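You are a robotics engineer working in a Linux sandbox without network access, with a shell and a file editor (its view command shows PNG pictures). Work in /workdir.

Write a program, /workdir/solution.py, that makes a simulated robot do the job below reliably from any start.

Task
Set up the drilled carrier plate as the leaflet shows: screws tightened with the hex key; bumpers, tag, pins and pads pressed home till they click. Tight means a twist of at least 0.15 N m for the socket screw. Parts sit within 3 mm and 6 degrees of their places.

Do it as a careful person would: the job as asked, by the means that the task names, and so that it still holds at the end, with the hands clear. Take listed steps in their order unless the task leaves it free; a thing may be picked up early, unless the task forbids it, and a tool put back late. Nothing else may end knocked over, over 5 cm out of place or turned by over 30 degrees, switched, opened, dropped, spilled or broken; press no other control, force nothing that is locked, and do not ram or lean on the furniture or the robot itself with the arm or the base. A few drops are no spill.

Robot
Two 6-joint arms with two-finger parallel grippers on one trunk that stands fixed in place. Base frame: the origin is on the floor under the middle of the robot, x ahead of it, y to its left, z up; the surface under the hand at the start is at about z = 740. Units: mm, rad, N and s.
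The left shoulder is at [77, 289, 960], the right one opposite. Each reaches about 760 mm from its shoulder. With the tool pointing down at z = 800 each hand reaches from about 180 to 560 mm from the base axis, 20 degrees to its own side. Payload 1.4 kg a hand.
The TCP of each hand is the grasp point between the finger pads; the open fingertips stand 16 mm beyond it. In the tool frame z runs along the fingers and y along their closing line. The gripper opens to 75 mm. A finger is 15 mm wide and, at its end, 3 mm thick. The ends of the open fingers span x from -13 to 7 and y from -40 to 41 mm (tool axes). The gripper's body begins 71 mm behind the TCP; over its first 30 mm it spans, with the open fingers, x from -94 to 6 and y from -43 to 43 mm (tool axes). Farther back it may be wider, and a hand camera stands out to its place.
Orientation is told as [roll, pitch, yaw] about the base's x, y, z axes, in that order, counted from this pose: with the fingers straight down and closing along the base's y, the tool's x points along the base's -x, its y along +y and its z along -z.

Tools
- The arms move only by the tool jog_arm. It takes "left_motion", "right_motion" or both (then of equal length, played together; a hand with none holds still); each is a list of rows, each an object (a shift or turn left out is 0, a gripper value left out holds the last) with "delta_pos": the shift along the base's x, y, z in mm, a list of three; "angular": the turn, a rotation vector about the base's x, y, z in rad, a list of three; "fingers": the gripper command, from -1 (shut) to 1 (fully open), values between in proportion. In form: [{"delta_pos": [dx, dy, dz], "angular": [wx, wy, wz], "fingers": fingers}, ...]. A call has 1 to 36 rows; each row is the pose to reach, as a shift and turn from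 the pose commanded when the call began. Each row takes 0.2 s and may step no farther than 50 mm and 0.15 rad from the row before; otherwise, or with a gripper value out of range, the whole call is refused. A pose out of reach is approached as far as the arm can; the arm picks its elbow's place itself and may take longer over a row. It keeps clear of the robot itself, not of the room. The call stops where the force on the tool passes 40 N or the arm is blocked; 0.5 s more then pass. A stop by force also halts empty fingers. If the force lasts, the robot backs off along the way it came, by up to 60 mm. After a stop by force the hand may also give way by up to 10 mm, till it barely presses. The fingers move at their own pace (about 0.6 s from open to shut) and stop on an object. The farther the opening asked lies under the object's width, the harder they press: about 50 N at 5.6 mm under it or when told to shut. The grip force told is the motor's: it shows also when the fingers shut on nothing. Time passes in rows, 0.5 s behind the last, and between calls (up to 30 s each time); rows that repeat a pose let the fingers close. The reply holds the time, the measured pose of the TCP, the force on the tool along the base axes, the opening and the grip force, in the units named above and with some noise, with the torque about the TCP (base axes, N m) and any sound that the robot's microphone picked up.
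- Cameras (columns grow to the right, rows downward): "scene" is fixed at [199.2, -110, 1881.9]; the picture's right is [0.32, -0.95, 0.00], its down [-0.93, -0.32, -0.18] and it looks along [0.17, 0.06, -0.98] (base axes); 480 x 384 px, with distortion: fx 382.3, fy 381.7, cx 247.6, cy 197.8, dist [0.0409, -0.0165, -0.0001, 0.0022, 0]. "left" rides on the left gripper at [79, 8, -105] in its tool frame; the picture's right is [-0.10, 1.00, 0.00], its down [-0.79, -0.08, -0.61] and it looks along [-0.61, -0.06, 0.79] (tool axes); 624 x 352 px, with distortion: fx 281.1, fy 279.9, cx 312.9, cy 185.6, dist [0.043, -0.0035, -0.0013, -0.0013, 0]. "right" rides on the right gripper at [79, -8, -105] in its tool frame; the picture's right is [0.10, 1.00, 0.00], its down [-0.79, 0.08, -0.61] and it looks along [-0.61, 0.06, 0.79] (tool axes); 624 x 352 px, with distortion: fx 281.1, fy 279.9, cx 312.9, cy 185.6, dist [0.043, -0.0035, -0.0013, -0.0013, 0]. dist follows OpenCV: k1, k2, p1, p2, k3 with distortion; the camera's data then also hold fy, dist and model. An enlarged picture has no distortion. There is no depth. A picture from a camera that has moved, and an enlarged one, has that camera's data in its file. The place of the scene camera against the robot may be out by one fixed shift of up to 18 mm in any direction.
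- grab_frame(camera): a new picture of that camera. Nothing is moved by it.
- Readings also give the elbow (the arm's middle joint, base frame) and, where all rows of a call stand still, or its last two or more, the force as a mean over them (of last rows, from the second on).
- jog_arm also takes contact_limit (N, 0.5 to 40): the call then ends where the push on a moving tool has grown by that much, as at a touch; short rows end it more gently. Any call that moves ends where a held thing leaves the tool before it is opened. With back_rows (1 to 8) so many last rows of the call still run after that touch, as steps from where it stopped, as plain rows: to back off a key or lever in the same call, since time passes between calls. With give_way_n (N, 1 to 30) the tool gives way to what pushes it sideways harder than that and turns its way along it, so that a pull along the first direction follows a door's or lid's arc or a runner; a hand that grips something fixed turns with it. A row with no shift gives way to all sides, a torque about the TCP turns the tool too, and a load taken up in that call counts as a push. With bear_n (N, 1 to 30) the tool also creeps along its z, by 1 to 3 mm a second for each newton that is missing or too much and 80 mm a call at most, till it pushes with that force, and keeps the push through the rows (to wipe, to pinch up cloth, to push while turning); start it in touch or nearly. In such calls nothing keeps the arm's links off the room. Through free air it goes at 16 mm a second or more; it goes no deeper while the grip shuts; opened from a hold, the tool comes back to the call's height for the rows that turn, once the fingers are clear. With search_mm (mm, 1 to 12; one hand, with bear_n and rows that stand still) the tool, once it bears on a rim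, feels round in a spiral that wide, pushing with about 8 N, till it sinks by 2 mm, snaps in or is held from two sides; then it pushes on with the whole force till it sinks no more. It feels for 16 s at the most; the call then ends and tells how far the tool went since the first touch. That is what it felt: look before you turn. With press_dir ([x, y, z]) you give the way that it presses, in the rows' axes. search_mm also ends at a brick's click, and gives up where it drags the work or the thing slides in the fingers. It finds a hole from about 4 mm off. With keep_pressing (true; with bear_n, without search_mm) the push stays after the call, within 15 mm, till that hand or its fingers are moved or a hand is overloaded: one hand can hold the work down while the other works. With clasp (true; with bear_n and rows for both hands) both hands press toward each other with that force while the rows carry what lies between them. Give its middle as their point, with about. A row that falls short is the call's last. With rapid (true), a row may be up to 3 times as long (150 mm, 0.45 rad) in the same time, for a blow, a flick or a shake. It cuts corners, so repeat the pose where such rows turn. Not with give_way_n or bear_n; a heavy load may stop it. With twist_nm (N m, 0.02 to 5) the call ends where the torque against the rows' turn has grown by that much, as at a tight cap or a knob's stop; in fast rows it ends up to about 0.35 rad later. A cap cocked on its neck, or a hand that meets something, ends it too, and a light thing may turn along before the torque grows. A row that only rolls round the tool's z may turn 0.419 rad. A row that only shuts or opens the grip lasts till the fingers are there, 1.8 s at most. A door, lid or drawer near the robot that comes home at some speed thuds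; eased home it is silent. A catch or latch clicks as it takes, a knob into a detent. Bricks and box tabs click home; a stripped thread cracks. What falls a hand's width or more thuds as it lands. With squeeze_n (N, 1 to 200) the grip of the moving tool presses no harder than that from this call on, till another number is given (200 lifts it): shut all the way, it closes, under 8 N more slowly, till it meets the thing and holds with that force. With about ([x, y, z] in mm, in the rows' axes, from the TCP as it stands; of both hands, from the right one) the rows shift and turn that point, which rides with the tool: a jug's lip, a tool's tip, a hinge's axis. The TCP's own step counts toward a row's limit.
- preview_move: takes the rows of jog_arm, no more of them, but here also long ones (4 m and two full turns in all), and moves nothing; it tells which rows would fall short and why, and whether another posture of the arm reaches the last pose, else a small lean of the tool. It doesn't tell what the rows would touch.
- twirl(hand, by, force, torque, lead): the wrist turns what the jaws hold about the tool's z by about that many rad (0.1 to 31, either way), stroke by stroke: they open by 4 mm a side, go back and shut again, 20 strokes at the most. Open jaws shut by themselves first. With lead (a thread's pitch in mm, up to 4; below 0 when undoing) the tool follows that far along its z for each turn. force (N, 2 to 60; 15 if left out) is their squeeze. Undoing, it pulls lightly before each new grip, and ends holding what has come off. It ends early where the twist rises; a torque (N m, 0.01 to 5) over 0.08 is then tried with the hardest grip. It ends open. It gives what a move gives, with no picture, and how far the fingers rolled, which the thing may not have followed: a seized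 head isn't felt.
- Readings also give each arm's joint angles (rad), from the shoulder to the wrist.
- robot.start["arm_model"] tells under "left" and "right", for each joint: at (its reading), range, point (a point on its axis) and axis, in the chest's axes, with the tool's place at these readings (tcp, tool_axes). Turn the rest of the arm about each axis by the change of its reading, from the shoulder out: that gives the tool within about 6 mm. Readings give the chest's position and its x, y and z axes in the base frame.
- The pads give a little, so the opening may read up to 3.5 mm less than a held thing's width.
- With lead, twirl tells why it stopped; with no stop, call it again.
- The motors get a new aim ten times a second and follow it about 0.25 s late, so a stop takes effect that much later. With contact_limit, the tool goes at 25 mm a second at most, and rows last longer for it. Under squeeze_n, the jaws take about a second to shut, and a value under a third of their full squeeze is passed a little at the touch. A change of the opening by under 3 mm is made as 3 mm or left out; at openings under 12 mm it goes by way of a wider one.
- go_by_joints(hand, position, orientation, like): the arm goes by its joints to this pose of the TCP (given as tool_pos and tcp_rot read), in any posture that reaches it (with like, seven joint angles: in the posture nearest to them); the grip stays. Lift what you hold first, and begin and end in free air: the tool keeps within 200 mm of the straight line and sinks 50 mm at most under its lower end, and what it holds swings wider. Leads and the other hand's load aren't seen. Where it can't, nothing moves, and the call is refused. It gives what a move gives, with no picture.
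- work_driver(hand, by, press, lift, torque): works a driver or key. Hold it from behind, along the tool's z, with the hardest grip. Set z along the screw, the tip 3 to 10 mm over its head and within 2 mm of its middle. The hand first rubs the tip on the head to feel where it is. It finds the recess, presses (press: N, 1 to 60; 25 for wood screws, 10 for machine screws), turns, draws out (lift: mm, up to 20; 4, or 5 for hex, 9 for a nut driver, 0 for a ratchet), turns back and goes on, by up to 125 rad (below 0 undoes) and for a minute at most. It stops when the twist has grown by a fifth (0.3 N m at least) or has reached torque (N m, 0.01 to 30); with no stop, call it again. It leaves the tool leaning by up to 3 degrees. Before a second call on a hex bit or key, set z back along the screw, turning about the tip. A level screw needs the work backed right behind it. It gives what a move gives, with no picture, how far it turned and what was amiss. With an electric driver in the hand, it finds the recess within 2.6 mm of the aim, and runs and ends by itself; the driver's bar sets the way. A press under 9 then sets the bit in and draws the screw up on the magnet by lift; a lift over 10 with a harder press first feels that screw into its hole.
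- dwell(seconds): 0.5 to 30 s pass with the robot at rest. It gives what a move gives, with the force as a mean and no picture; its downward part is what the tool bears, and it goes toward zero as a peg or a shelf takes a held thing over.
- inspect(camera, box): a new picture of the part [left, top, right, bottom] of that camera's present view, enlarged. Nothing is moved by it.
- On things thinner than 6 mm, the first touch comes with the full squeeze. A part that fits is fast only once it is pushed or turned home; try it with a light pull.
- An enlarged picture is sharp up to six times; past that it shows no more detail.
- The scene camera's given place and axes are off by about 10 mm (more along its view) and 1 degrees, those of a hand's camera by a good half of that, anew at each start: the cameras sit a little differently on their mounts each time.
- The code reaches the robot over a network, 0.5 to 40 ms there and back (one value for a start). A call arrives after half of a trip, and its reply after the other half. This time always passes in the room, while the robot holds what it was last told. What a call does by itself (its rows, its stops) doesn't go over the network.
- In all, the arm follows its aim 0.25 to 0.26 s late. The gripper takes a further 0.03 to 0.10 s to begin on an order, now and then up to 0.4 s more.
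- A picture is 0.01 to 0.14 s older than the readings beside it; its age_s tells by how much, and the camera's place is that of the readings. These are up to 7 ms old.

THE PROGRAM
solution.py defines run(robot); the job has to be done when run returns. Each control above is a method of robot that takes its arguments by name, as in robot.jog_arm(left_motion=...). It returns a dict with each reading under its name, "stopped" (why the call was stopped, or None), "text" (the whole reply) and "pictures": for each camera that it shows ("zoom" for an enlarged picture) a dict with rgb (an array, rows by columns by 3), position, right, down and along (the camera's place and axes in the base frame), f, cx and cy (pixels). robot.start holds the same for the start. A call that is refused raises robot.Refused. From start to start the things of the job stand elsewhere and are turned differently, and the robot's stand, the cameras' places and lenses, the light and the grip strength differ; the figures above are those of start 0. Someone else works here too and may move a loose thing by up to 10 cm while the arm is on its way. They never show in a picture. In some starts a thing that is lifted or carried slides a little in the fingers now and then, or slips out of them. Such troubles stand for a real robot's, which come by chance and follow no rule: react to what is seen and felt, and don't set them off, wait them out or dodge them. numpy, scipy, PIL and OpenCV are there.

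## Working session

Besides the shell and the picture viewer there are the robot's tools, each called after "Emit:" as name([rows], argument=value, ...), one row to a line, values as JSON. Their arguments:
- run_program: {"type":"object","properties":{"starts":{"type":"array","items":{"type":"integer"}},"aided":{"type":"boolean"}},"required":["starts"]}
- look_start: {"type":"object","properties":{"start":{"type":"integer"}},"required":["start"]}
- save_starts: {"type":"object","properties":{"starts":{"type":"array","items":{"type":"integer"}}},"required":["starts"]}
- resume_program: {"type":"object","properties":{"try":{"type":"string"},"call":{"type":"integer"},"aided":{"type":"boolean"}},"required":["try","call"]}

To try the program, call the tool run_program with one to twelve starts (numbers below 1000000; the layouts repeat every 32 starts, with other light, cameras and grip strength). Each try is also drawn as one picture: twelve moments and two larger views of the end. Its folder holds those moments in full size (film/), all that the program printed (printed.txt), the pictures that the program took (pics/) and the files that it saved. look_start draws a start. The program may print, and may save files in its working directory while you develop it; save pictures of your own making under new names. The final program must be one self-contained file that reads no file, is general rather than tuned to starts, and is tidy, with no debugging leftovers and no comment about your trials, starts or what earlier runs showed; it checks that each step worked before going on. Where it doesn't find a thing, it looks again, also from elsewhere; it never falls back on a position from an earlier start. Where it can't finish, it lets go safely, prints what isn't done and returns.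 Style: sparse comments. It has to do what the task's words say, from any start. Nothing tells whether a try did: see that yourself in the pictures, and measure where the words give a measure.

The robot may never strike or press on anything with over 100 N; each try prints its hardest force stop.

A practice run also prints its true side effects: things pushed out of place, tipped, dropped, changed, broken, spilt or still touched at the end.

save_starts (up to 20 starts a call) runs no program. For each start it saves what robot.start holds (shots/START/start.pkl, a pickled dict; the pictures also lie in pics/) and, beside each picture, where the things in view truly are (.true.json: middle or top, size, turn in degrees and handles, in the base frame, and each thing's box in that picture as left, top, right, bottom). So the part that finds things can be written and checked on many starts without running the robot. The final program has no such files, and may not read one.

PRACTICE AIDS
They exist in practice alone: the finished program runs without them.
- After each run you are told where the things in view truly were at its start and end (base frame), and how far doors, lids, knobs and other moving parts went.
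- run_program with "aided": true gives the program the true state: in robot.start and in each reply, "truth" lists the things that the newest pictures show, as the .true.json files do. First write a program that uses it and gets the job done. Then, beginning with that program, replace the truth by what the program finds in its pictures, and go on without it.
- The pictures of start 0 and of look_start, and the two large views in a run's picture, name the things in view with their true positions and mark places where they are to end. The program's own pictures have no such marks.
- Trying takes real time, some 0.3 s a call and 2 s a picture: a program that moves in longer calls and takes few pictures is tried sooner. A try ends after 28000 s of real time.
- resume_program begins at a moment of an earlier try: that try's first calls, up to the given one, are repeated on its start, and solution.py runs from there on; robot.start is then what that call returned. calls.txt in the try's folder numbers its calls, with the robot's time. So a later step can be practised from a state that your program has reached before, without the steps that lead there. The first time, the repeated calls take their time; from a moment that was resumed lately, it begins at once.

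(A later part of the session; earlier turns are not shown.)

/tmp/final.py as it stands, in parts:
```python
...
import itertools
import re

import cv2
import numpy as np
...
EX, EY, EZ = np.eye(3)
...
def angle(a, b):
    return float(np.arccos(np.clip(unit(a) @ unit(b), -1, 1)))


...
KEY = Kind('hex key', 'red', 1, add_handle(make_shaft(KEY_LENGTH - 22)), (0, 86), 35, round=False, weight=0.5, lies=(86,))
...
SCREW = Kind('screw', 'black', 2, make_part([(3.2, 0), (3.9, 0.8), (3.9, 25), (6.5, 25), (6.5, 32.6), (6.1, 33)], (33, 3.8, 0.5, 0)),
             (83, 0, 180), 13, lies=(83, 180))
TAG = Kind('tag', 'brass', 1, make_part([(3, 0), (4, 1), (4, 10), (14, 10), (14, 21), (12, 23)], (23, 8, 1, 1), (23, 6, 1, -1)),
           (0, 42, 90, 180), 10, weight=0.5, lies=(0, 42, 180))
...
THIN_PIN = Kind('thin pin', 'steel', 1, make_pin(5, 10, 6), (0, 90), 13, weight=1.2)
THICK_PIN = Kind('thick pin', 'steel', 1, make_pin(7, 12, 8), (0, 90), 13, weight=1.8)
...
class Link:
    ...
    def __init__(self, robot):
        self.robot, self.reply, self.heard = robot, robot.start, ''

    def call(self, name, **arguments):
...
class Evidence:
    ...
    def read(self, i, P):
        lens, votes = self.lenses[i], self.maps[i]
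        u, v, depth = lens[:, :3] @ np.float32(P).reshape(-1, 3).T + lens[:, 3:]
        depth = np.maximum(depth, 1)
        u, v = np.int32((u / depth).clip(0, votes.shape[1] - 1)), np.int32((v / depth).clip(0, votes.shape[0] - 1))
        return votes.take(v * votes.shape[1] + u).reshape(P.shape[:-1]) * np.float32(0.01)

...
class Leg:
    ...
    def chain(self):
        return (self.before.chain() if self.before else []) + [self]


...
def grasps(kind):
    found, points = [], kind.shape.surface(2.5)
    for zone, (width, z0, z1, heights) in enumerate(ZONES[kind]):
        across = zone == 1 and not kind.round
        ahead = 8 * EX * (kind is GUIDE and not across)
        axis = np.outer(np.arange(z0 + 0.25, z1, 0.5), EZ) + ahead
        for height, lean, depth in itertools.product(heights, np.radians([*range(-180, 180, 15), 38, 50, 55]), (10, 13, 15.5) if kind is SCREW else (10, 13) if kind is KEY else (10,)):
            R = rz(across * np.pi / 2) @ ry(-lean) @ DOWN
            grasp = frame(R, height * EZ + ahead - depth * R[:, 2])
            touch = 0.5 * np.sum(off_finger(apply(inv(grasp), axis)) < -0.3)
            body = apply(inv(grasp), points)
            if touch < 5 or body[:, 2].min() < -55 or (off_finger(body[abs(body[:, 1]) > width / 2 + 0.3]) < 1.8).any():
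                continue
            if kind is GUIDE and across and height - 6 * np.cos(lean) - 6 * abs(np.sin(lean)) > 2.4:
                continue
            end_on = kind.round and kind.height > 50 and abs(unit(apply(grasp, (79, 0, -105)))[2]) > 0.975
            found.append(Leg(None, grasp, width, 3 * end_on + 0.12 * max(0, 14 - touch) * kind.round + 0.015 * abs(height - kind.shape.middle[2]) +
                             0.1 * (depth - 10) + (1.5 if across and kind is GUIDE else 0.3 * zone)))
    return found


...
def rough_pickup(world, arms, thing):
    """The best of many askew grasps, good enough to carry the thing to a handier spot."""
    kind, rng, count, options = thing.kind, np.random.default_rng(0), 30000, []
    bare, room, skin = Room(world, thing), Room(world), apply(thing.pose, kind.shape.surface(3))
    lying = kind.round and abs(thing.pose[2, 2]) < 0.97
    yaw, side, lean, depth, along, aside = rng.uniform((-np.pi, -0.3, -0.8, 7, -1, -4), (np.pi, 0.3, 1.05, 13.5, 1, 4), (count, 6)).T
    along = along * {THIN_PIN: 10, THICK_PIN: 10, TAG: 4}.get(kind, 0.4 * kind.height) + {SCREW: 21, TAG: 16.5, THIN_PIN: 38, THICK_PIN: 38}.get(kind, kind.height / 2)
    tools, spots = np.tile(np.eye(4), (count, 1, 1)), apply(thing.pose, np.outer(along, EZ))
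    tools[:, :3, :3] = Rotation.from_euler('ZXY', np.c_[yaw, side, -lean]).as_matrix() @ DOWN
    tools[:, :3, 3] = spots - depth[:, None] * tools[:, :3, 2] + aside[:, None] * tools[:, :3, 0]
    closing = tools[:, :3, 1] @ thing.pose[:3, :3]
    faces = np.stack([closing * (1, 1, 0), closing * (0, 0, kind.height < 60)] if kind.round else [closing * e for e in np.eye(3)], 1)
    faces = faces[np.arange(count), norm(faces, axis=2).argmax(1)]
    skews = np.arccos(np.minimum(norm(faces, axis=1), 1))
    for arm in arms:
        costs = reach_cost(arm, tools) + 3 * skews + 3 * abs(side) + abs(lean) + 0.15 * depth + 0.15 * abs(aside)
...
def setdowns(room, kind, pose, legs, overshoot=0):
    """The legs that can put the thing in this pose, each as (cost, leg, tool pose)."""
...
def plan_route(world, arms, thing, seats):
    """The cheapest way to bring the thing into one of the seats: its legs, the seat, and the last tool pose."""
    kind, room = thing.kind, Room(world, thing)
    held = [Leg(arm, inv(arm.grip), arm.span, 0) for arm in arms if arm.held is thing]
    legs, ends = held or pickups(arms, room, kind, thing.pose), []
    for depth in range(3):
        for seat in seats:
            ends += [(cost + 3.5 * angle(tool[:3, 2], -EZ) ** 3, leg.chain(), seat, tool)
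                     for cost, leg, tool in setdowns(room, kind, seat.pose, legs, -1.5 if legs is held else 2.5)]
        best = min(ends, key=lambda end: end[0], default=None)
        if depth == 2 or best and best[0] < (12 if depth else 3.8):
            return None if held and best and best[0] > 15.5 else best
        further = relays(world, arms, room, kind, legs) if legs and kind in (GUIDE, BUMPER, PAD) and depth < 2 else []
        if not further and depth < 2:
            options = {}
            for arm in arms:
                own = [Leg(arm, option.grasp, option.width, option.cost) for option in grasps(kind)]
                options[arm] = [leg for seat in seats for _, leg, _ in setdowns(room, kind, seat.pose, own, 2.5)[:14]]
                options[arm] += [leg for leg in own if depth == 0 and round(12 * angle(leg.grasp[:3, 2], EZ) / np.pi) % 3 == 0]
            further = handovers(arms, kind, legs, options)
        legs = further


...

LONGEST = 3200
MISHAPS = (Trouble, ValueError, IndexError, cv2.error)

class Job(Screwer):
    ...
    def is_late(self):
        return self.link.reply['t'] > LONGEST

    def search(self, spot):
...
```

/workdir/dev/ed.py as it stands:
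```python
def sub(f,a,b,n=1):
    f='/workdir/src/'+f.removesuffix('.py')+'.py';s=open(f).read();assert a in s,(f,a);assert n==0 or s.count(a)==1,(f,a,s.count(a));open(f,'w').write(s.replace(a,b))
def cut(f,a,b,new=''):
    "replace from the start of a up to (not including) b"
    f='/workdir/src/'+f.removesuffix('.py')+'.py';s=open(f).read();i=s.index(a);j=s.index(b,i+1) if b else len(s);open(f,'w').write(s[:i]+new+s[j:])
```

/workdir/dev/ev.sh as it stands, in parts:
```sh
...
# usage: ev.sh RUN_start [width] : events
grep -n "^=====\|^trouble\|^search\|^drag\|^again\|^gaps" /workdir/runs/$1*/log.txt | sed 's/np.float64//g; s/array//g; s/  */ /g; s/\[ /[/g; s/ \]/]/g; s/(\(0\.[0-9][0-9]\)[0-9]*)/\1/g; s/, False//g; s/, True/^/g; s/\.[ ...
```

Emit:
run_program(starts=[214,222,217])

```text
start 214: the program ran to its end; ended at 925 s after 523 calls; force stops 0; side effects: none; picture: runs/034_start214/film.png
truly, at the start (base frame, mm): tall rest post middle [635.0, 140.0, 776.0], turned 157.0 degrees; tall rest post middle [659.0, 461.0, 776.0], turned 78.0 degrees; short rest post middle [325.0, 470.0, 766.0], turned -36.0 degrees; short rest post middle [359.0, 351.0, 766.0], turned -118.0 degrees; end guide middle [341.0, -82.0, 749.0], turned 110.0 degrees; end guide middle [660.0, -299.0, 749.0], turned -40.0 degrees; rest pad middle [363.0, -425.0, 747.0], turned 131.0 degrees; rest pad middle [330.0, -201.0, 747.0], turned -63.0 degrees; rest pad middle [450.0, -327.0, 755.0], turned 89.0 degrees; rest pad middle [322.0, -267.0, 747.0], turned 55.0 degrees; thin locating pin middle [469.0, 320.0, 792.0], turned -89.0 degrees; thick locating pin middle [427.0, 492.0, 752.0], turned 130.0 degrees; round data tag middle [318.0, 234.0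, 751.0], turned 56.0 degrees; corner bumper middle [659.0, 35.0, 749.0], turned -43.0 degrees; corner bumper middle [453.0, -165.0, 757.0], turned -162.0 degrees; corner bumper middle [645.0, -416.0, 749.0], turned -34.0 degrees
truly, at the end (base frame, mm): tall rest post middle [635.0, 140.0, 776.0], turned 157.0 degrees; tall rest post middle [659.0, 461.0, 776.0], turned 78.0 degrees; short rest post middle [325.0, 470.0, 766.0], turned -36.0 degrees; short rest post middle [359.0, 351.0, 766.0], turned -118.0 degrees; end guide middle [499.0, 174.0, 777.0], turned 90.0 degrees; end guide middle [500.0, -74.0, 777.0], turned -90.0 degrees; rest pad middle [363.0, -425.0, 747.0], turned 131.0 degrees; rest pad middle [330.0, -201.0, 747.0], turned -63.0 degrees; rest pad middle [450.0, -327.0, 755.0], turned 89.0 degrees; rest pad middle [322.0, -267.0, 747.0], turned 55.0 degrees; thin locating pin middle [504.0, 90.0, 799.0], turned -90.0 degrees; thick locating pin middle [427.0, 492.0, 752.0], turned 130.0 degrees; round data tag middle [318.0, 234.0, 751.0], turned 56.0 degrees; corner bumper middle [659.0, 35.0, 749.0], turned -43.0 degrees; corner bumper middle [363.0, -6.0, 749.0], turned 107.0 degrees; corner bumper middle [645.0, -416.0, 749.0], turned -34.0 degrees
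the thin pin cannot be taken where it seems to lie
the thin pin cannot be taken where it seems to lie
the thin pin cannot be taken where it seems to lie
the end guide is not where it was
the screw does not go in at left
Not done: screw at left, screw at right, tag at tag, bumper at corner 1, bumper at corner 2, bumper at corner 3, bumper at corner 4, thick pin at thick, gold post at D, gold post at E, black post at A, black post at C, pad at D, pad at E, pad at A, pad at C.
t 925 calls 523 cpu 154

start 222: the program ran to its end; ended at 421 s after 269 calls; force stops 0; side effects: none; picture: runs/034_start222/film.png
truly, at the start (base frame, mm): tall rest post middle [367.0, 462.0, 750.0], turned 0.0 degrees; tall rest post middle [606.0, 92.0, 776.0], turned 175.0 degrees; short rest post middle [304.0, 439.0, 766.0], turned -118.0 degrees; short rest post middle [322.0, -1.0, 766.0], turned 7.0 degrees; end guide middle [534.0, -204.0, 749.0], turned 105.0 degrees; end guide middle [522.0, -272.0, 749.0], turned -99.0 degrees; rest pad middle [660.0, -209.0, 747.0], turned -122.0 degrees; rest pad middle [609.0, 26.0, 747.0], turned -43.0 degrees; rest pad middle [302.0, -98.0, 747.0], turned -39.0 degrees; rest pad middle [366.0, -282.0, 755.0], turned 59.0 degrees; thin locating pin middle [420.0, 337.0, 792.0], turned -93.0 degrees; thick locating pin middle [316.0, 307.0, 752.0], turned -105.0 degrees; round data tag middle [321.0, 207.0, 751.0], turned 21.0 degrees; corner bumper middle [673.0, -286.0, 749.0], turned 166.0 degrees; corner bumper middle [358.0, -180.0, 757.0], turned -38.0 degrees; corner bumper middle [608.0, -243.0, 749.0], turned -94.0 degrees
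truly, at the end (base frame, mm): tall rest post middle [367.0, 462.0, 750.0], turned 0.0 degrees; tall rest post middle [606.0, 92.0, 776.0], turned 175.0 degrees; short rest post middle [304.0, 439.0, 766.0], turned -118.0 degrees; short rest post middle [322.0, -1.0, 766.0], turned 7.0 degrees; end guide middle [449.0, 174.0, 777.0], turned 90.0 degrees; end guide middle [450.0, -75.0, 777.0], turned -90.0 degrees; rest pad middle [660.0, -209.0, 747.0], turned -122.0 degrees; rest pad middle [609.0, 26.0, 747.0], turned -43.0 degrees; rest pad middle [302.0, -98.0, 747.0], turned -39.0 degrees; rest pad middle [366.0, -282.0, 755.0], turned 59.0 degrees; thin locating pin middle [420.0, 337.0, 792.0], turned -93.0 degrees; thick locating pin middle [316.0, 307.0, 752.0], turned -105.0 degrees; round data tag middle [321.0, 207.0, 751.0], turned 21.0 degrees; corner bumper middle [673.0, -286.0, 749.0], turned 166.0 degrees; corner bumper middle [358.0, -180.0, 757.0], turned -38.0 degrees; corner bumper middle [608.0, -243.0, 749.0], turned -94.0 degrees
spoiled
the screw has turned in the fingers
Not done: screw at left, screw at right, tag at tag, bumper at corner 1, bumper at corner 2, bumper at corner 3, bumper at corner 4, thin pin at thin, thick pin at thick, gold post at D, gold post at E, black post at A, black post at C, pad at D, pad at E, pad at A, pad at C.
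t 421 calls 269 cpu 70

start 217: the program ran to its end; ended at 381 s after 234 calls; force stops 0; side effects: none; picture: runs/034_start217/film.png
truly, at the start (base frame, mm): tall rest post middle [590.0, 186.0, 776.0], turned -123.0 degrees; tall rest post middle [489.0, 384.0, 750.0], turned -56.0 degrees; short rest post middle [377.0, 470.0, 766.0], turned -162.0 degrees; short rest post middle [281.0, 499.0, 766.0], turned -42.0 degrees; end guide middle [540.0, -210.0, 749.0], turned -145.0 degrees; end guide middle [698.0, -300.0, 749.0], turned 16.0 degrees; rest pad middle [302.0, 24.0, 747.0], turned -38.0 degrees; rest pad middle [434.0, -472.0, 747.0], turned 45.0 degrees; rest pad middle [552.0, -300.0, 747.0], turned -108.0 degrees; rest pad middle [624.0, -416.0, 747.0], turned 114.0 degrees; thin locating pin middle [379.0, 331.0, 792.0], turned -90.0 degrees; thick locating pin middle [349.0, 230.0, 752.0], turned -2.0 degrees; round data tag middle [428.0, 479.0, 751.0], turned 102.0 degrees; corner bumper middle [273.0, -214.0, 749.0], turned 30.0 degrees; corner bumper middle [582.0, -29.0, 749.0], turned 37.0 degrees; corner bumper middle [321.0, -34.0, 749.0], turned 35.0 degrees
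truly, at the end (base frame, mm): tall rest post middle [590.0, 186.0, 776.0], turned -123.0 degrees; tall rest post middle [489.0, 384.0, 750.0], turned -56.0 degrees; short rest post middle [377.0, 470.0, 766.0], turned -162.0 degrees; short rest post middle [281.0, 499.0, 766.0], turned -42.0 degrees; end guide middle [450.0, -74.0, 777.0], turned -90.0 degrees; end guide middle [449.0, 174.0, 777.0], turned 90.0 degrees; rest pad middle [302.0, 24.0, 747.0], turned -38.0 degrees; rest pad middle [434.0, -472.0, 747.0], turned 45.0 degrees; rest pad middle [552.0, -300.0, 747.0], turned -108.0 degrees; rest pad middle [624.0, -416.0, 747.0], turned 114.0 degrees; thin locating pin middle [379.0, 331.0, 792.0], turned -90.0 degrees; thick locating pin middle [349.0, 230.0, 752.0], turned -2.0 degrees; round data tag middle [428.0, 479.0, 751.0], turned 102.0 degrees; corner bumper middle [273.0, -214.0, 749.0], turned 30.0 degrees; corner bumper middle [582.0, -29.0, 749.0], turned 37.0 degrees; corner bumper middle [321.0, -34.0, 749.0], turned 35.0 degrees
spoiled
the screw has turned in the fingers
Not done: screw at left, screw at right, tag at tag, bumper at corner 1, bumper at corner 2, bumper at corner 3, bumper at corner 4, thin pin at thin, thick pin at thick, gold post at D, gold post at E, black post at A, black post at C, pad at D, pad at E, pad at A, pad at C.
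t 381 calls 234 cpu 68
```

```bash
cd /workdir/dev; for r in 032_start214 033_start214 034_start214 034_start222; do awk -v r=$r '$4 ~ /^w[0-9]/{s+=substr($4,2)} END{print r, s/60" min"}' ../runs/$r/log.txt; ls -l --time-style=full-iso ../runs/$r/solution.py ../runs/$r/log.txt | awk '{print $7,$9}'; done; for s in 214 222 217; do echo "## $s"; grep -h "^=====\|^trouble\|^strayed\|^elsewhere\|^search\|^swing\|^doubtful" ../runs/034_start$s/log.txt | sed 's/np.float64//g; s/array//g; s/  */ /g; s/, False//g; s/, True/^/g; s/\(\.[0-9][0-9]\)[0-9]*/\1/g' | tr -d "'" | cut -c1-170; done
```

```text
032_start214 56.9467 min
08:19:07.420733084 ../runs/032_start214/log.txt
07:14:23.556907504 ../runs/032_start214/solution.py
033_start214 13.4983 min
08:45:35.988661743 ../runs/033_start214/log.txt
08:28:36.819063051 ../runs/033_start214/solution.py
034_start214 37.5633 min
09:32:11.140536216 ../runs/034_start214/log.txt
08:51:51.294863435 ../runs/034_start214/solution.py
034_start222 18.9433 min
09:12:08.044590246 ../runs/034_start222/log.txt
08:51:51.392316101 ../runs/034_start222/solution.py
## 214
doubtful [(hex key, ([674., 347., 795.]), (0.83), 0.34), (gold post, ([326., 474., 766.]), (0.65), 0.34), (gold post, ([360., 354., 766.]), (0.57), 0.41), (thin pin, ([ 4
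doubtful [(gold post, ([328., 475., 766.]), (0.74), 0.33), (gold post, ([361., 355., 766.]), (0.64), 0.38)]
doubtful []
===== rough bumper [(right, 28, 6)] lean 0 100.45 t 187.8
doubtful []
search [369.61 -1.12 750. ] [] [(end guide, ([343.66, -78.23, 748.88]), (0.91)), (bumper, ([366.39, -0.44, 749.02]), (0.87))]
trouble the thin pin cannot be taken where it seems to lie
doubtful [(thin pin, ([ 512., -176., 754.]), (0.36), 0.35)]
search [ 466.62 -141.55 758. ] [] [(end guide, ([343.66, -78.23, 748.88]), (0.91)), (pad, ([ 332.72, -197.17, 746.75]), (0.86)), (thin pin, ([ 512.1 , -175.64, 754.25]), 
doubtful []
doubtful [(thin pin, ([ 506., -180., 750.]), (0.24), 0.36), (thin pin, ([427., 257., 765.]), (0.71), 0.22), (thin pin, ([471., 325., 793.]), 0.35, 0.25)]
doubtful [(thin pin, ([471., 326., 791.]), (0.46), 0.24), (thin pin, ([ 506., -180., 750.]), (0.24), 0.36), (thin pin, ([ 506., -178., 752.]), (0.24), 0.35), (thin pin, (
trouble the thin pin cannot be taken where it seems to lie
doubtful [(thin pin, ([ 385., -223., 751.]), (0.22), 0.26), (thin pin, ([ 385., -256., 752.]), (0.24), 0.23), (thin pin, ([ 386., -230., 758.]), (0.21), 0.21), (thin pin,
search [ 505.69 -180.15 758. ] [] [(pad, ([ 454.29, -323.03, 754.74]), (0.71)), (thin pin, ([ 384.45, -188.92, 750.71]), (0.23))]
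doubtful []
doubtful [(thin pin, ([ 517., -287., 759.]), (0.56), 0.39), (thin pin, ([ 512., -290., 752.]), (0.58), 0.42), (thin pin, ([ 503., -290., 758.]), (0.84), 0.25), (thin pin,
doubtful [(thin pin, ([ 510., -177., 753.]), (0.27), 0.34), (thin pin, ([ 507., -296., 750.]), (0.41), 0.33)]
trouble the thin pin cannot be taken where it seems to lie
doubtful [(thin pin, ([ 471., -320., 785.]), (0.33), 0.26), (thin pin, ([ 469., -320., 779.]), (0.37), 0.22), (thin pin, ([ 471., -320., 785.]), (0.42), 0.33)]
search [ 506.54 -296.17 758. ] [thin pin] [(pad, ([ 454.29, -323.03, 754.74]), (0.71)), (bumper, ([ 526.01, -386.38, 749.01]), (0.79))]
doubtful [(thin pin, ([471., 324., 791.]), (0.57), 0.35), (thin pin, ([ 471., -320., 785.]), (0.33), 0.26), (thin pin, ([470., 324., 792.]), (0.57), 0.37)]
doubtful [(thin pin, ([471., 323., 791.]), (0.72), 0.31), (thin pin, ([ 471., -320., 785.]), (0.33), 0.26), (thin pin, ([471., 323., 792.]), (0.65), 0.32)]
doubtful [(thin pin, ([471., 324., 791.]), (0.77), 0.34), (thin pin, ([400., 282., 780.]), (0.41), 0.26), (thin pin, ([ 471., -320., 785.]), (0.33), 0.26), (thin pin, ([ 
===== thin thin pin [(left, 20, 15)] lean 15.0 0.2 t 461.3
===== left end guide [(left, 50, 0)] lean 0.0 0.9 t 498.9
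trouble the end guide is not where it was
doubtful []
search [343.66 -78.23 750. ] [] [(pad, ([ 332.72, -197.17, 746.75]), (0.86)), (bumper, ([366.39, -0.44, 749.02]), (0.87)), (end guide, ([365.66, -98.58, 749.05]), (0.98))
===== left end guide [(left, 50, 15)] lean 15.0 1.04 t 520.1
===== right end guide [(right, 50, 38), (right, 50, 15)] lean 15.0 5.63 t 557.2
===== left screw [(left, 13, 23)] lean 60.0 8.56 t 624.8
strayed [ 2.44 0.37 16.63] [0. 0. 0.] [-1.74 -0.26 0. ]
strayed [-0.2 -1.15 18.22] [0. 0. 0.] [-1.66 0.22 0. ]
strayed [ 0.03 -0.91 18.06] [2. 0.01 0. ] [-1.67 0.48 0. ]
strayed [ 0.18 -0.02 17.83] [-2. -0.01 0. ] [-1.71 0.49 0. ]
strayed [-0.36 -0.3 17.5 ] [-0.01 1.8 0. ] [-1.64 0.54 0. ]
strayed [ 0.57 1.26 18.1 ] [ 0.01 -1.8 0. ] [-1.73 0.35 0. ]
strayed [ 0.47 -0.79 18.03] [ 0.01 -1.8 0. ] [-1.79 0.45 0. ]
strayed [-0.41 -0.48 17.84] [4. 0.02 0. ] [-1.75 0.51 0. ]
trouble the screw does not go in at left
===== right screw [(right, 13, 38)] lean 45.0 4.49 t 810.9
===== left screw [(left, 7.8, 22), (right^, 13, 43)] lean 45.0 10.72 t 859.6
## 222
doubtful []
===== right end guide [(right, 50, 0)] lean 0.0 0.88 t 160.8
===== left end guide [(right, 50, 0), (left, 50, 0)] lean 0.0 2.87 t 197.7
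strayed [ 0.51 -1.82 12.2 ] [0. 0. 0.] [-0.37 1.3 0. ]
===== right screw [(left, 7.8, 7), (right^, 13, 27)] lean 15.0 6.34 t 271.1
swing 0.58 76 [-0.97 1.12 -2.07 -0.01 30.44 -0.35]
trouble the screw has turned in the fingers
===== right screw [(right^, 13, 27)] lean 15.0 5.77 t 307.3
===== left screw [(right, 7.8, 8), (left^, 13, 65)] lean 0.0 6.72 t 349.3
## 217
doubtful [(hex key, ([538., 371., 795.]), (0.77), 0.38), (black post, ([472., 394., 750.]), (0.92), 0.37)]
doubtful []
===== right end guide [(right, 50, 15)] lean 15.0 0.94 t 166.1
===== left end guide [(right, 50, 45)] lean 45.0 4.68 t 193.4
===== right screw [(left, 7.8, 8), (right^, 13, 39)] lean 0.0 6.48 t 235.3
swing 0.6 78 [-0.71 1.18 -1.55 -0.05 29.52 -1.16]
trouble the screw has turned in the fingers
===== right screw [(right^, 13, 39)] lean 0.0 4.7 t 278.6
===== left screw [(left, 7.8, 7), (right^, 13, 77)] lean 38.0 9.24 t 316.9
```

```bash
cd /workdir/dev; export OMP_NUM_THREADS=1 OPENBLAS_NUM_THREADS=1; cat > e35.py <<'E'
from ed import *
sub('g_plan','''            ends += [(cost + 3.5 * angle(tool[:3, 2], -EZ) ** 3, leg.chain(), seat, tool)
                     for cost, leg, tool in setdowns(room, kind, seat.pose, legs, -1.5 if legs is held else 2.5)]
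''','''            for cost, leg, tool in setdowns(room, kind, seat.pose, legs, -1.5 if legs is held else 2.5):
                lean = angle(tool[:3, 2], -EZ)
                grazing = kind is SCREW and lean > 0.82 and not depth and not held
                ends.append((cost + 3.5 * lean ** 3 + 3 * grazing, leg.chain(), seat, tool))
''')
sub('g_plan','''        for height, lean, depth in itertools.product(heights, np.radians([*range(-180, 180, 15), 38, 50, 55]), (10, 13, 15.5) if kind is SCREW else (10, 13) if kind is KEY else (10,)):
''','''        depths = {SCREW: (10, 13, 15.5), KEY: (10, 13)}.get(kind, (10,))
        for height, lean, depth in itertools.product(heights, np.radians([*range(-180, 180, 15), 38, 50, 55]), depths):
''')
sub('g_plan','''    along = along * {THIN_PIN: 10, THICK_PIN: 10, TAG: 4}.get(kind, 0.4 * kind.height) + {SCREW: 21''','''    along = along * {THIN_PIN: 10, THICK_PIN: 10, TAG: 4}.get(kind, 0.4 * kind.height)
    along = along + {SCREW: 21''')
sub('l_job','''LONGEST = 3200
''','''LONGEST, LONGEST_REAL = 3200, 6900
''')
sub('l_job','''        return self.link.reply['t'] > LONGEST
''','''        return self.link.reply['t'] > LONGEST or time.time() - self.link.begun > LONGEST_REAL
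''')
sub('d_arm','''        self.robot, self.reply, self.heard = robot, robot.start, \'\'
''','''        self.robot, self.reply, self.heard, self.begun = robot, robot.start, \'\', time.time()
''')
sub('a_geom','import re\n','import re\nimport time\n')
E
python e35.py; cat > wrap.py <<'E'
"""wrap.py in out: break long lines without changing the syntax tree"""
import ast,sys,re
LIMIT=132
def breaks(line,stack):
    out,quote,i,stack=[],None,0,list(stack)
    while i<len(line):
        c=line[i]
        if quote: quote=None if c==quote else quote
        elif c in '\'"': quote=c
        elif c in '([{': stack.append((i+1,c))
        elif c in ')]}': stack and stack.pop()
        elif c==' ' and line[:i].strip():
            rank=next((r for r,ok in enumerate((line[i:].startswith(' for '),line[i:].startswith((' if ',' or ')),line[i:].startswith(' and '),line[i-1]==',',line[i:].startswith((' + ',' - ',' & ')))) if ok),None)
            if rank is not None: out.append((i,len(stack),rank,stack[-1][0] if stack else None))
        i+=1
    return out,stack
def wrap(line,stack):
    if len(line)<=LIMIT or line.lstrip().startswith(('"""','#')) or line.rstrip().endswith('"""'): return [line]
    options=[]
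    variants=[(line,0)]
    m=not stack and re.match(r'^(\s*(?:if |while |return |[\w\[\]., ]+ \+?= ))(.*?)(:?)$',line)
    if m and not breaks(line,stack)[1]: variants.append((f'{m[1]}({m[2]}){m[3]}',1))
    for text,extra in variants:
        for i,depth,rank,col in breaks(text,stack)[0]:
            if depth>=1 and i<=LIMIT:
                col+=4*(text.lstrip().startswith('if (') and col==len(text)-len(text.lstrip())+4)
                rest=' '*col+text[i+1:]
                if len(rest)<=LIMIT and len(text[col:i])>12:
                    options.append((10*(depth-extra-len(stack))+6*extra+1.2*rank+abs(i-len(rest))/25+col/30,text[:i],rest))
    return list(min(options)[1:]) if options else [line]
src=open(sys.argv[1]).read();out=[];stack=[];doc=False
for line in src.split('\n'):
    indoc=doc or '"""' in line or line.lstrip().startswith('#')
    doc^=line.count('"""')==1
    new=[line] if indoc else wrap(line,stack)
    if len(new)>1 and breaks(line,stack)[1] and len(breaks(line,stack)[1])>len(stack): new=[line]
    if len(new)>1 and '-v' in sys.argv: print('\n'.join(new))
    out+=new
    if not indoc: stack=breaks(line,stack)[1]
new='\n'.join(out);assert ast.dump(ast.parse(new))==ast.dump(ast.parse(src))
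open(sys.argv[2],'w').write(new)
print('left',[(i+1,len(l)) for i,l in enumerate(out) if len(l)>LIMIT])
E
python build.py final /tmp/final0.py; python wrap.py /tmp/final0.py /tmp/final.py -v | cut -c1-134 | tail -42; head -22 /tmp/final.py; (timeout 200 python mock.py 22 2>&1 | tail -4)
```

```text
long lines Counter({130: 51, 140: 18, 150: 10, 160: 1})
/tmp/final0.py 2919 lines
                            + 0.25 * abs(arm.rough(M) - arm.goal).max())
            sigma = np.array([1, 0.4, 1, 0.008, 0.003
                              if arm.span > 66 else 0.04, 0.008]) * np.minimum(doubt, (9, 1.5, 9, 1.5, 9, 1.5))
                                             (0.35, 0.5, [pivot @ frame(ry(a)) @ inv(pivot) @ start
                                                          for a in np.linspace(-0.9, 0.9, 10)])):
                if (slid.score > max(found.score + min(0.05 + 0.05 * abs(in_depth), 0.2), convincing)
                        and slid.count > 0.6 * found.count):
                         [0.01, 0.01, 0.01, 0.012, 0.025, 0.01], handle, colour='bright')
                     for step in range(-int(doubt ** 2), int(doubt ** 2) + 1)), key=merit)
        arm.line(perch(arm, Room(self.world, arm.held), hand_cloud(arm, arm.width(), True), start, 3)[:1 + round(height / 10)][-1],
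                 step=10)
                       lambda view: [b for b in others(view) if b[1] is not seat.root]
                       + [(shape, view.tool @ M, 0.8) for shape, M in hidden])
        worth = (min(arm.slack(M), 0.15) + min(down / along + 0.56, 0)
                 - 0.02 * max(0, room.lack(M[None], hand_cloud(arm, arm.span, True))[0]))
    return Seat(screw_seat.world, f'the {screw_seat.name} screw', KEY, x, y,
                z + SCREW.height - SOCKET_DEPTH, SOCKET_DEPTH, under=screw_seat)
            first, last = widest_turn(arm, room, seat.pose @ shift(0, 0, -SCREW_TRAVEL),
                                      head_grasp(lean), hand_cloud(arm, 27, stroke=14))
                options.append((min(*spans, 1.8) + 3 * min(*spans, 1.3) - 0.2 * cost - lean
                                - 4.5 * max(0, lean - 0.7), Leg(arm, grasp, 72, cost, take)))
            options.append((abs(goal - turn) + 0.6 * abs(goal) + 0.1 * leg.cost
                            + 0.5 * (leg.width != 16) + 9 * (abs(turn) < 0.3), leg, turn))
        path = [arm.solve(key_tool(arm, seat, turn + step * wiggle, aim + (seat.entry - 1.5) * EZ))
                for step in (0, 0.5, 1, -0.5, -1, 0)]
        arm.follow([q for i, q in enumerate(path) if i % 5 == 0 or joint_slack(q) > 0.02],
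                   learn=0, press=3, turn=0.08, step=6, rest=2)
                fills = [colour_fill(world, view, thing, thing.pose)
                         for view in views if world.coverage(view, thing.middle()[None])[0]]
        if (len(world.missing()) > self.unfound
                or not all(thing.sure for thing in self.loose(KEY, *PARTS) if norm(thing.middle() - spot) < 160)):
        for spot in [world.plate[:3, 3]] * 3 + [block.middle() for block in world.all(BLOCK)
                                                if self.holder() and self.holder().held.kind is KEY] * 2:
        gaps = {thing: thing.shape.distance(apply(inv(thing.pose) @ pose, kind.cloud)).min()
                for thing in self.loose(*PARTS) if thing.kind is not kind}
            thing, route = next(((thing, route) for thing in things
                                 for route in [plan_route(self.world, self.arms, thing, seats)] if route), (None, None))
        standing = [key for key in self.world.all(KEY) if key.pose[2, 2] > 0.98
                    and norm(apply(inv(stand.pose), key.pose[:3, 3])) < 15]
        undone = [f'{seat.kind.name} at {seat.name}' for seat in itertools.chain(*self.steps)
                  if not seat.done or seat.kind is SCREW and not seat.tight]
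left [(385, 137), (412, 133), (1132, 133), (1146, 143), (1213, 138), (1282, 146), (1294, 153), (1471, 147), (1549, 138), (1677, 149), 
"""Sets up the drilled carrier plate: guides, screws, bumpers, tag, pins, posts and pads. Units: mm, rad, N."""
import contextlib
import functools
import itertools
import re
import time

import cv2
import numpy as np
from scipy.optimize import least_squares
from scipy.spatial import ConvexHull
from scipy.spatial.transform import Rotation

cv2.setNumThreads(1)
norm = np.linalg.norm
EX, EY, EZ = np.eye(3)
DOWN = np.diag([-1.0, 1.0, -1.0])


# ---------------------------------------------------------------- geometry

def unit(v):
--- 22 [502.  55.]
The plate is set up.
    sim 1057s calls 513 pics 249 cpu 33s screw:_l23>60=12 bumper:_l45>45=6
```

```bash
cd /workdir; cp /tmp/final.py solution.py; python -m py_compile solution.py && echo ok; wc solution.py; grep -n "LONGEST" solution.py; uptime; ps aux --sort=-%cpu | head -8
```

```text
ok
  2971  19504 156709 solution.py
2703:LONGEST, LONGEST_REAL = 3200, 6900
2715:        return self.link.reply['t'] > LONGEST or time.time() - self.link.begun > LONGEST_REAL
 09:35:50 up 20:49,  0 users,  load average: 0.59, 0.36, 0.22
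USER       PID %CPU %MEM    VSZ   RSS TTY      STAT START   TIME COMMAND
root      1437  1.2  0.0      0     0 ?        I    Dec25  15:44 [kdamond.0]
root         1  0.9  0.3  69352 15972 ?        S<Ll Dec25  11:32 /process_api --firecracker-init --addr 0.0.0.0:2024 --max-ws-buffer-size 32768 --block-local-connections --log-vsock-port 5002 --control-vsock-port 5001 --listen-vsock-port 2024 --tcp-readiness-only --auth-required
root     17678  0.3  0.0      0     0 ?        I    09:33   0:00 [kworker/0:2-events]
root        43  0.0  0.0      0     0 ?        SN   Dec25   0:21 [khugepaged]
root        15  0.0  0.0      0     0 ?        I    Dec25   0:18 [rcu_preempt]
root     17626  0.0  0.0      0     0 ?        I    08:51   0:00 [kworker/0:1-events]
```

```bash
cd /workdir; head -40 solution.py; sed -n 2700,2725p solution.py; tail -75 solution.py; grep -n "open(\|imwrite\|np.save\|pickle\|truth" solution.py | head
```

```text
"""Sets up the drilled carrier plate: guides, screws, bumpers, tag, pins, posts and pads. Units: mm, rad, N."""
import contextlib
import functools
import itertools
import re
import time

import cv2
import numpy as np
from scipy.optimize import least_squares
from scipy.spatial import ConvexHull
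from scipy.spatial.transform import Rotation

cv2.setNumThreads(1)
norm = np.linalg.norm
EX, EY, EZ = np.eye(3)
DOWN = np.diag([-1.0, 1.0, -1.0])


# ---------------------------------------------------------------- geometry

def unit(v):
    v = np.asarray(v, float)
    return v / np.maximum(norm(v, axis=-1, keepdims=True), 1e-9)


def rot(v):
    return cv2.Rodrigues(np.asarray(v, float))[0]


def rotvec(R):
    return Rotation.from_matrix(R[:3, :3]).as_rotvec()


def rx(a):
    c, s = np.cos(a), np.sin(a)
    return np.array([[1, 0, 0], [0, c, -s], [0, s, c]])


def ry(a):

# ---------------------------------------------------------------- the job

LONGEST, LONGEST_REAL = 3200, 6900
MISHAPS = (Trouble, ValueError, IndexError, cv2.error)


class Job(Screwer):
    def loose(self, *kinds):
        return [thing for thing in self.world.all(*kinds) if not thing.home]

    def holder(self):
        return next((arm for arm in self.arms if arm.held), None)

    def is_late(self):
        return self.link.reply['t'] > LONGEST or time.time() - self.link.begun > LONGEST_REAL

    def search(self, spot):
        """Look again round the spot, and farther afield if need be, till every loose thing is accounted for."""
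        world, views = self.world, []
        spot = np.r_[spot[:2], world.floor(spot[None])[0] + 10]
        for _ in range(3):
            views += self.look_at(spot, views)
        for thing in self.loose(KEY, *PARTS):
            if norm(thing.middle() - spot) < 160 and all(arm.held is not thing for arm in self.arms):
                fills = [colour_fill(world, view, thing, thing.pose)
            self.put_aside(leg.arm)
        if leg or slide:
            self.find_again(thing)
        return bool(leg or slide)

    def fit_one(self, seats):
        seat, arm = next((seat for seat in seats if seat.thing), None), None
        self.free_hands(None if seat else seats[0].kind)
        if not seat:
            arm, seat, tool = self.fetch(seats)
            self.enter(arm, seat, tool)
            self.press(arm, seat, tool)
        self.confirm(seat, arm)

    def return_key(self, stand):
        """Stand the key in its block again."""
        self.free_hands(KEY)
        standing = [key for key in self.world.all(KEY) if key.pose[2, 2] > 0.98
                    and norm(apply(inv(stand.pose), key.pose[:3, 3])) < 15]
        if self.holder() and stand.adapt(self.holder()):
            self.stand_key(self.holder(), stand)
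        elif self.holder() or not standing:
            self.stand_key(self.fetch([stand])[0], stand)
        else:
            self.turn_back(standing[0], stand)

    def use_key(self, stand, seats):
        """Tighten those of the screws that are not yet tight."""
        if not self.holder() or self.holder().held is not stand.thing:
            self.return_key(stand)
            stand.thing = self.world.all(KEY)[0]
            self.take_key(stand.thing, seats)
        for seat in seats:
            if not seat.tight:
                self.tighten(self.holder(), seat)

    def tighten_screws(self, seats):
        self.persist(self.free_hands)
        seats = [seat for seat in seats if seat.done and self.persist(self.run_down, seat, tries=3)]
        keys, blocks = self.world.all(KEY), self.world.all(BLOCK)
        if seats and keys and blocks:
            stand = KeyStand(self.world, keys[0])
            self.persist(self.use_key, stand, seats, tries=7)
            if not self.persist(self.return_key, stand):
                print('Not done: the hex key is not back in its block.')

    def work(self):
        for step in self.steps:
            for kind in dict.fromkeys(seat.kind for seat in step):
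                seats = [seat for seat in step if seat.kind is kind and not seat.done and (not seat.under or seat.under.done)]
                while seats and not self.is_late():
                    if not self.persist(self.fit_one, seats):
                        seats.remove(next((seat for seat in seats if seat.thing), seats[0]))
                    seats = [seat for seat in seats if not seat.done]
            if step[0].kind is SCREW and not self.is_late():
                self.tighten_screws(step)

    def run(self):
        try:
            self.survey()
        except Trouble as trouble:
            print(f'Nothing is done: {trouble}.')
            return
        self.steps = make_steps(self.world)
        self.work()
        self.persist(self.free_hands)
        for arm in self.arms:
            self.persist(self.park, arm, tries=2)
        undone = [f'{seat.kind.name} at {seat.name}' for seat in itertools.chain(*self.steps)
                  if not seat.done or seat.kind is SCREW and not seat.tight]
        print('Not done: ' + ', '.join(undone) + '.' if undone else 'The plate is set up.')


def run(robot):
    Job(robot).run()
```

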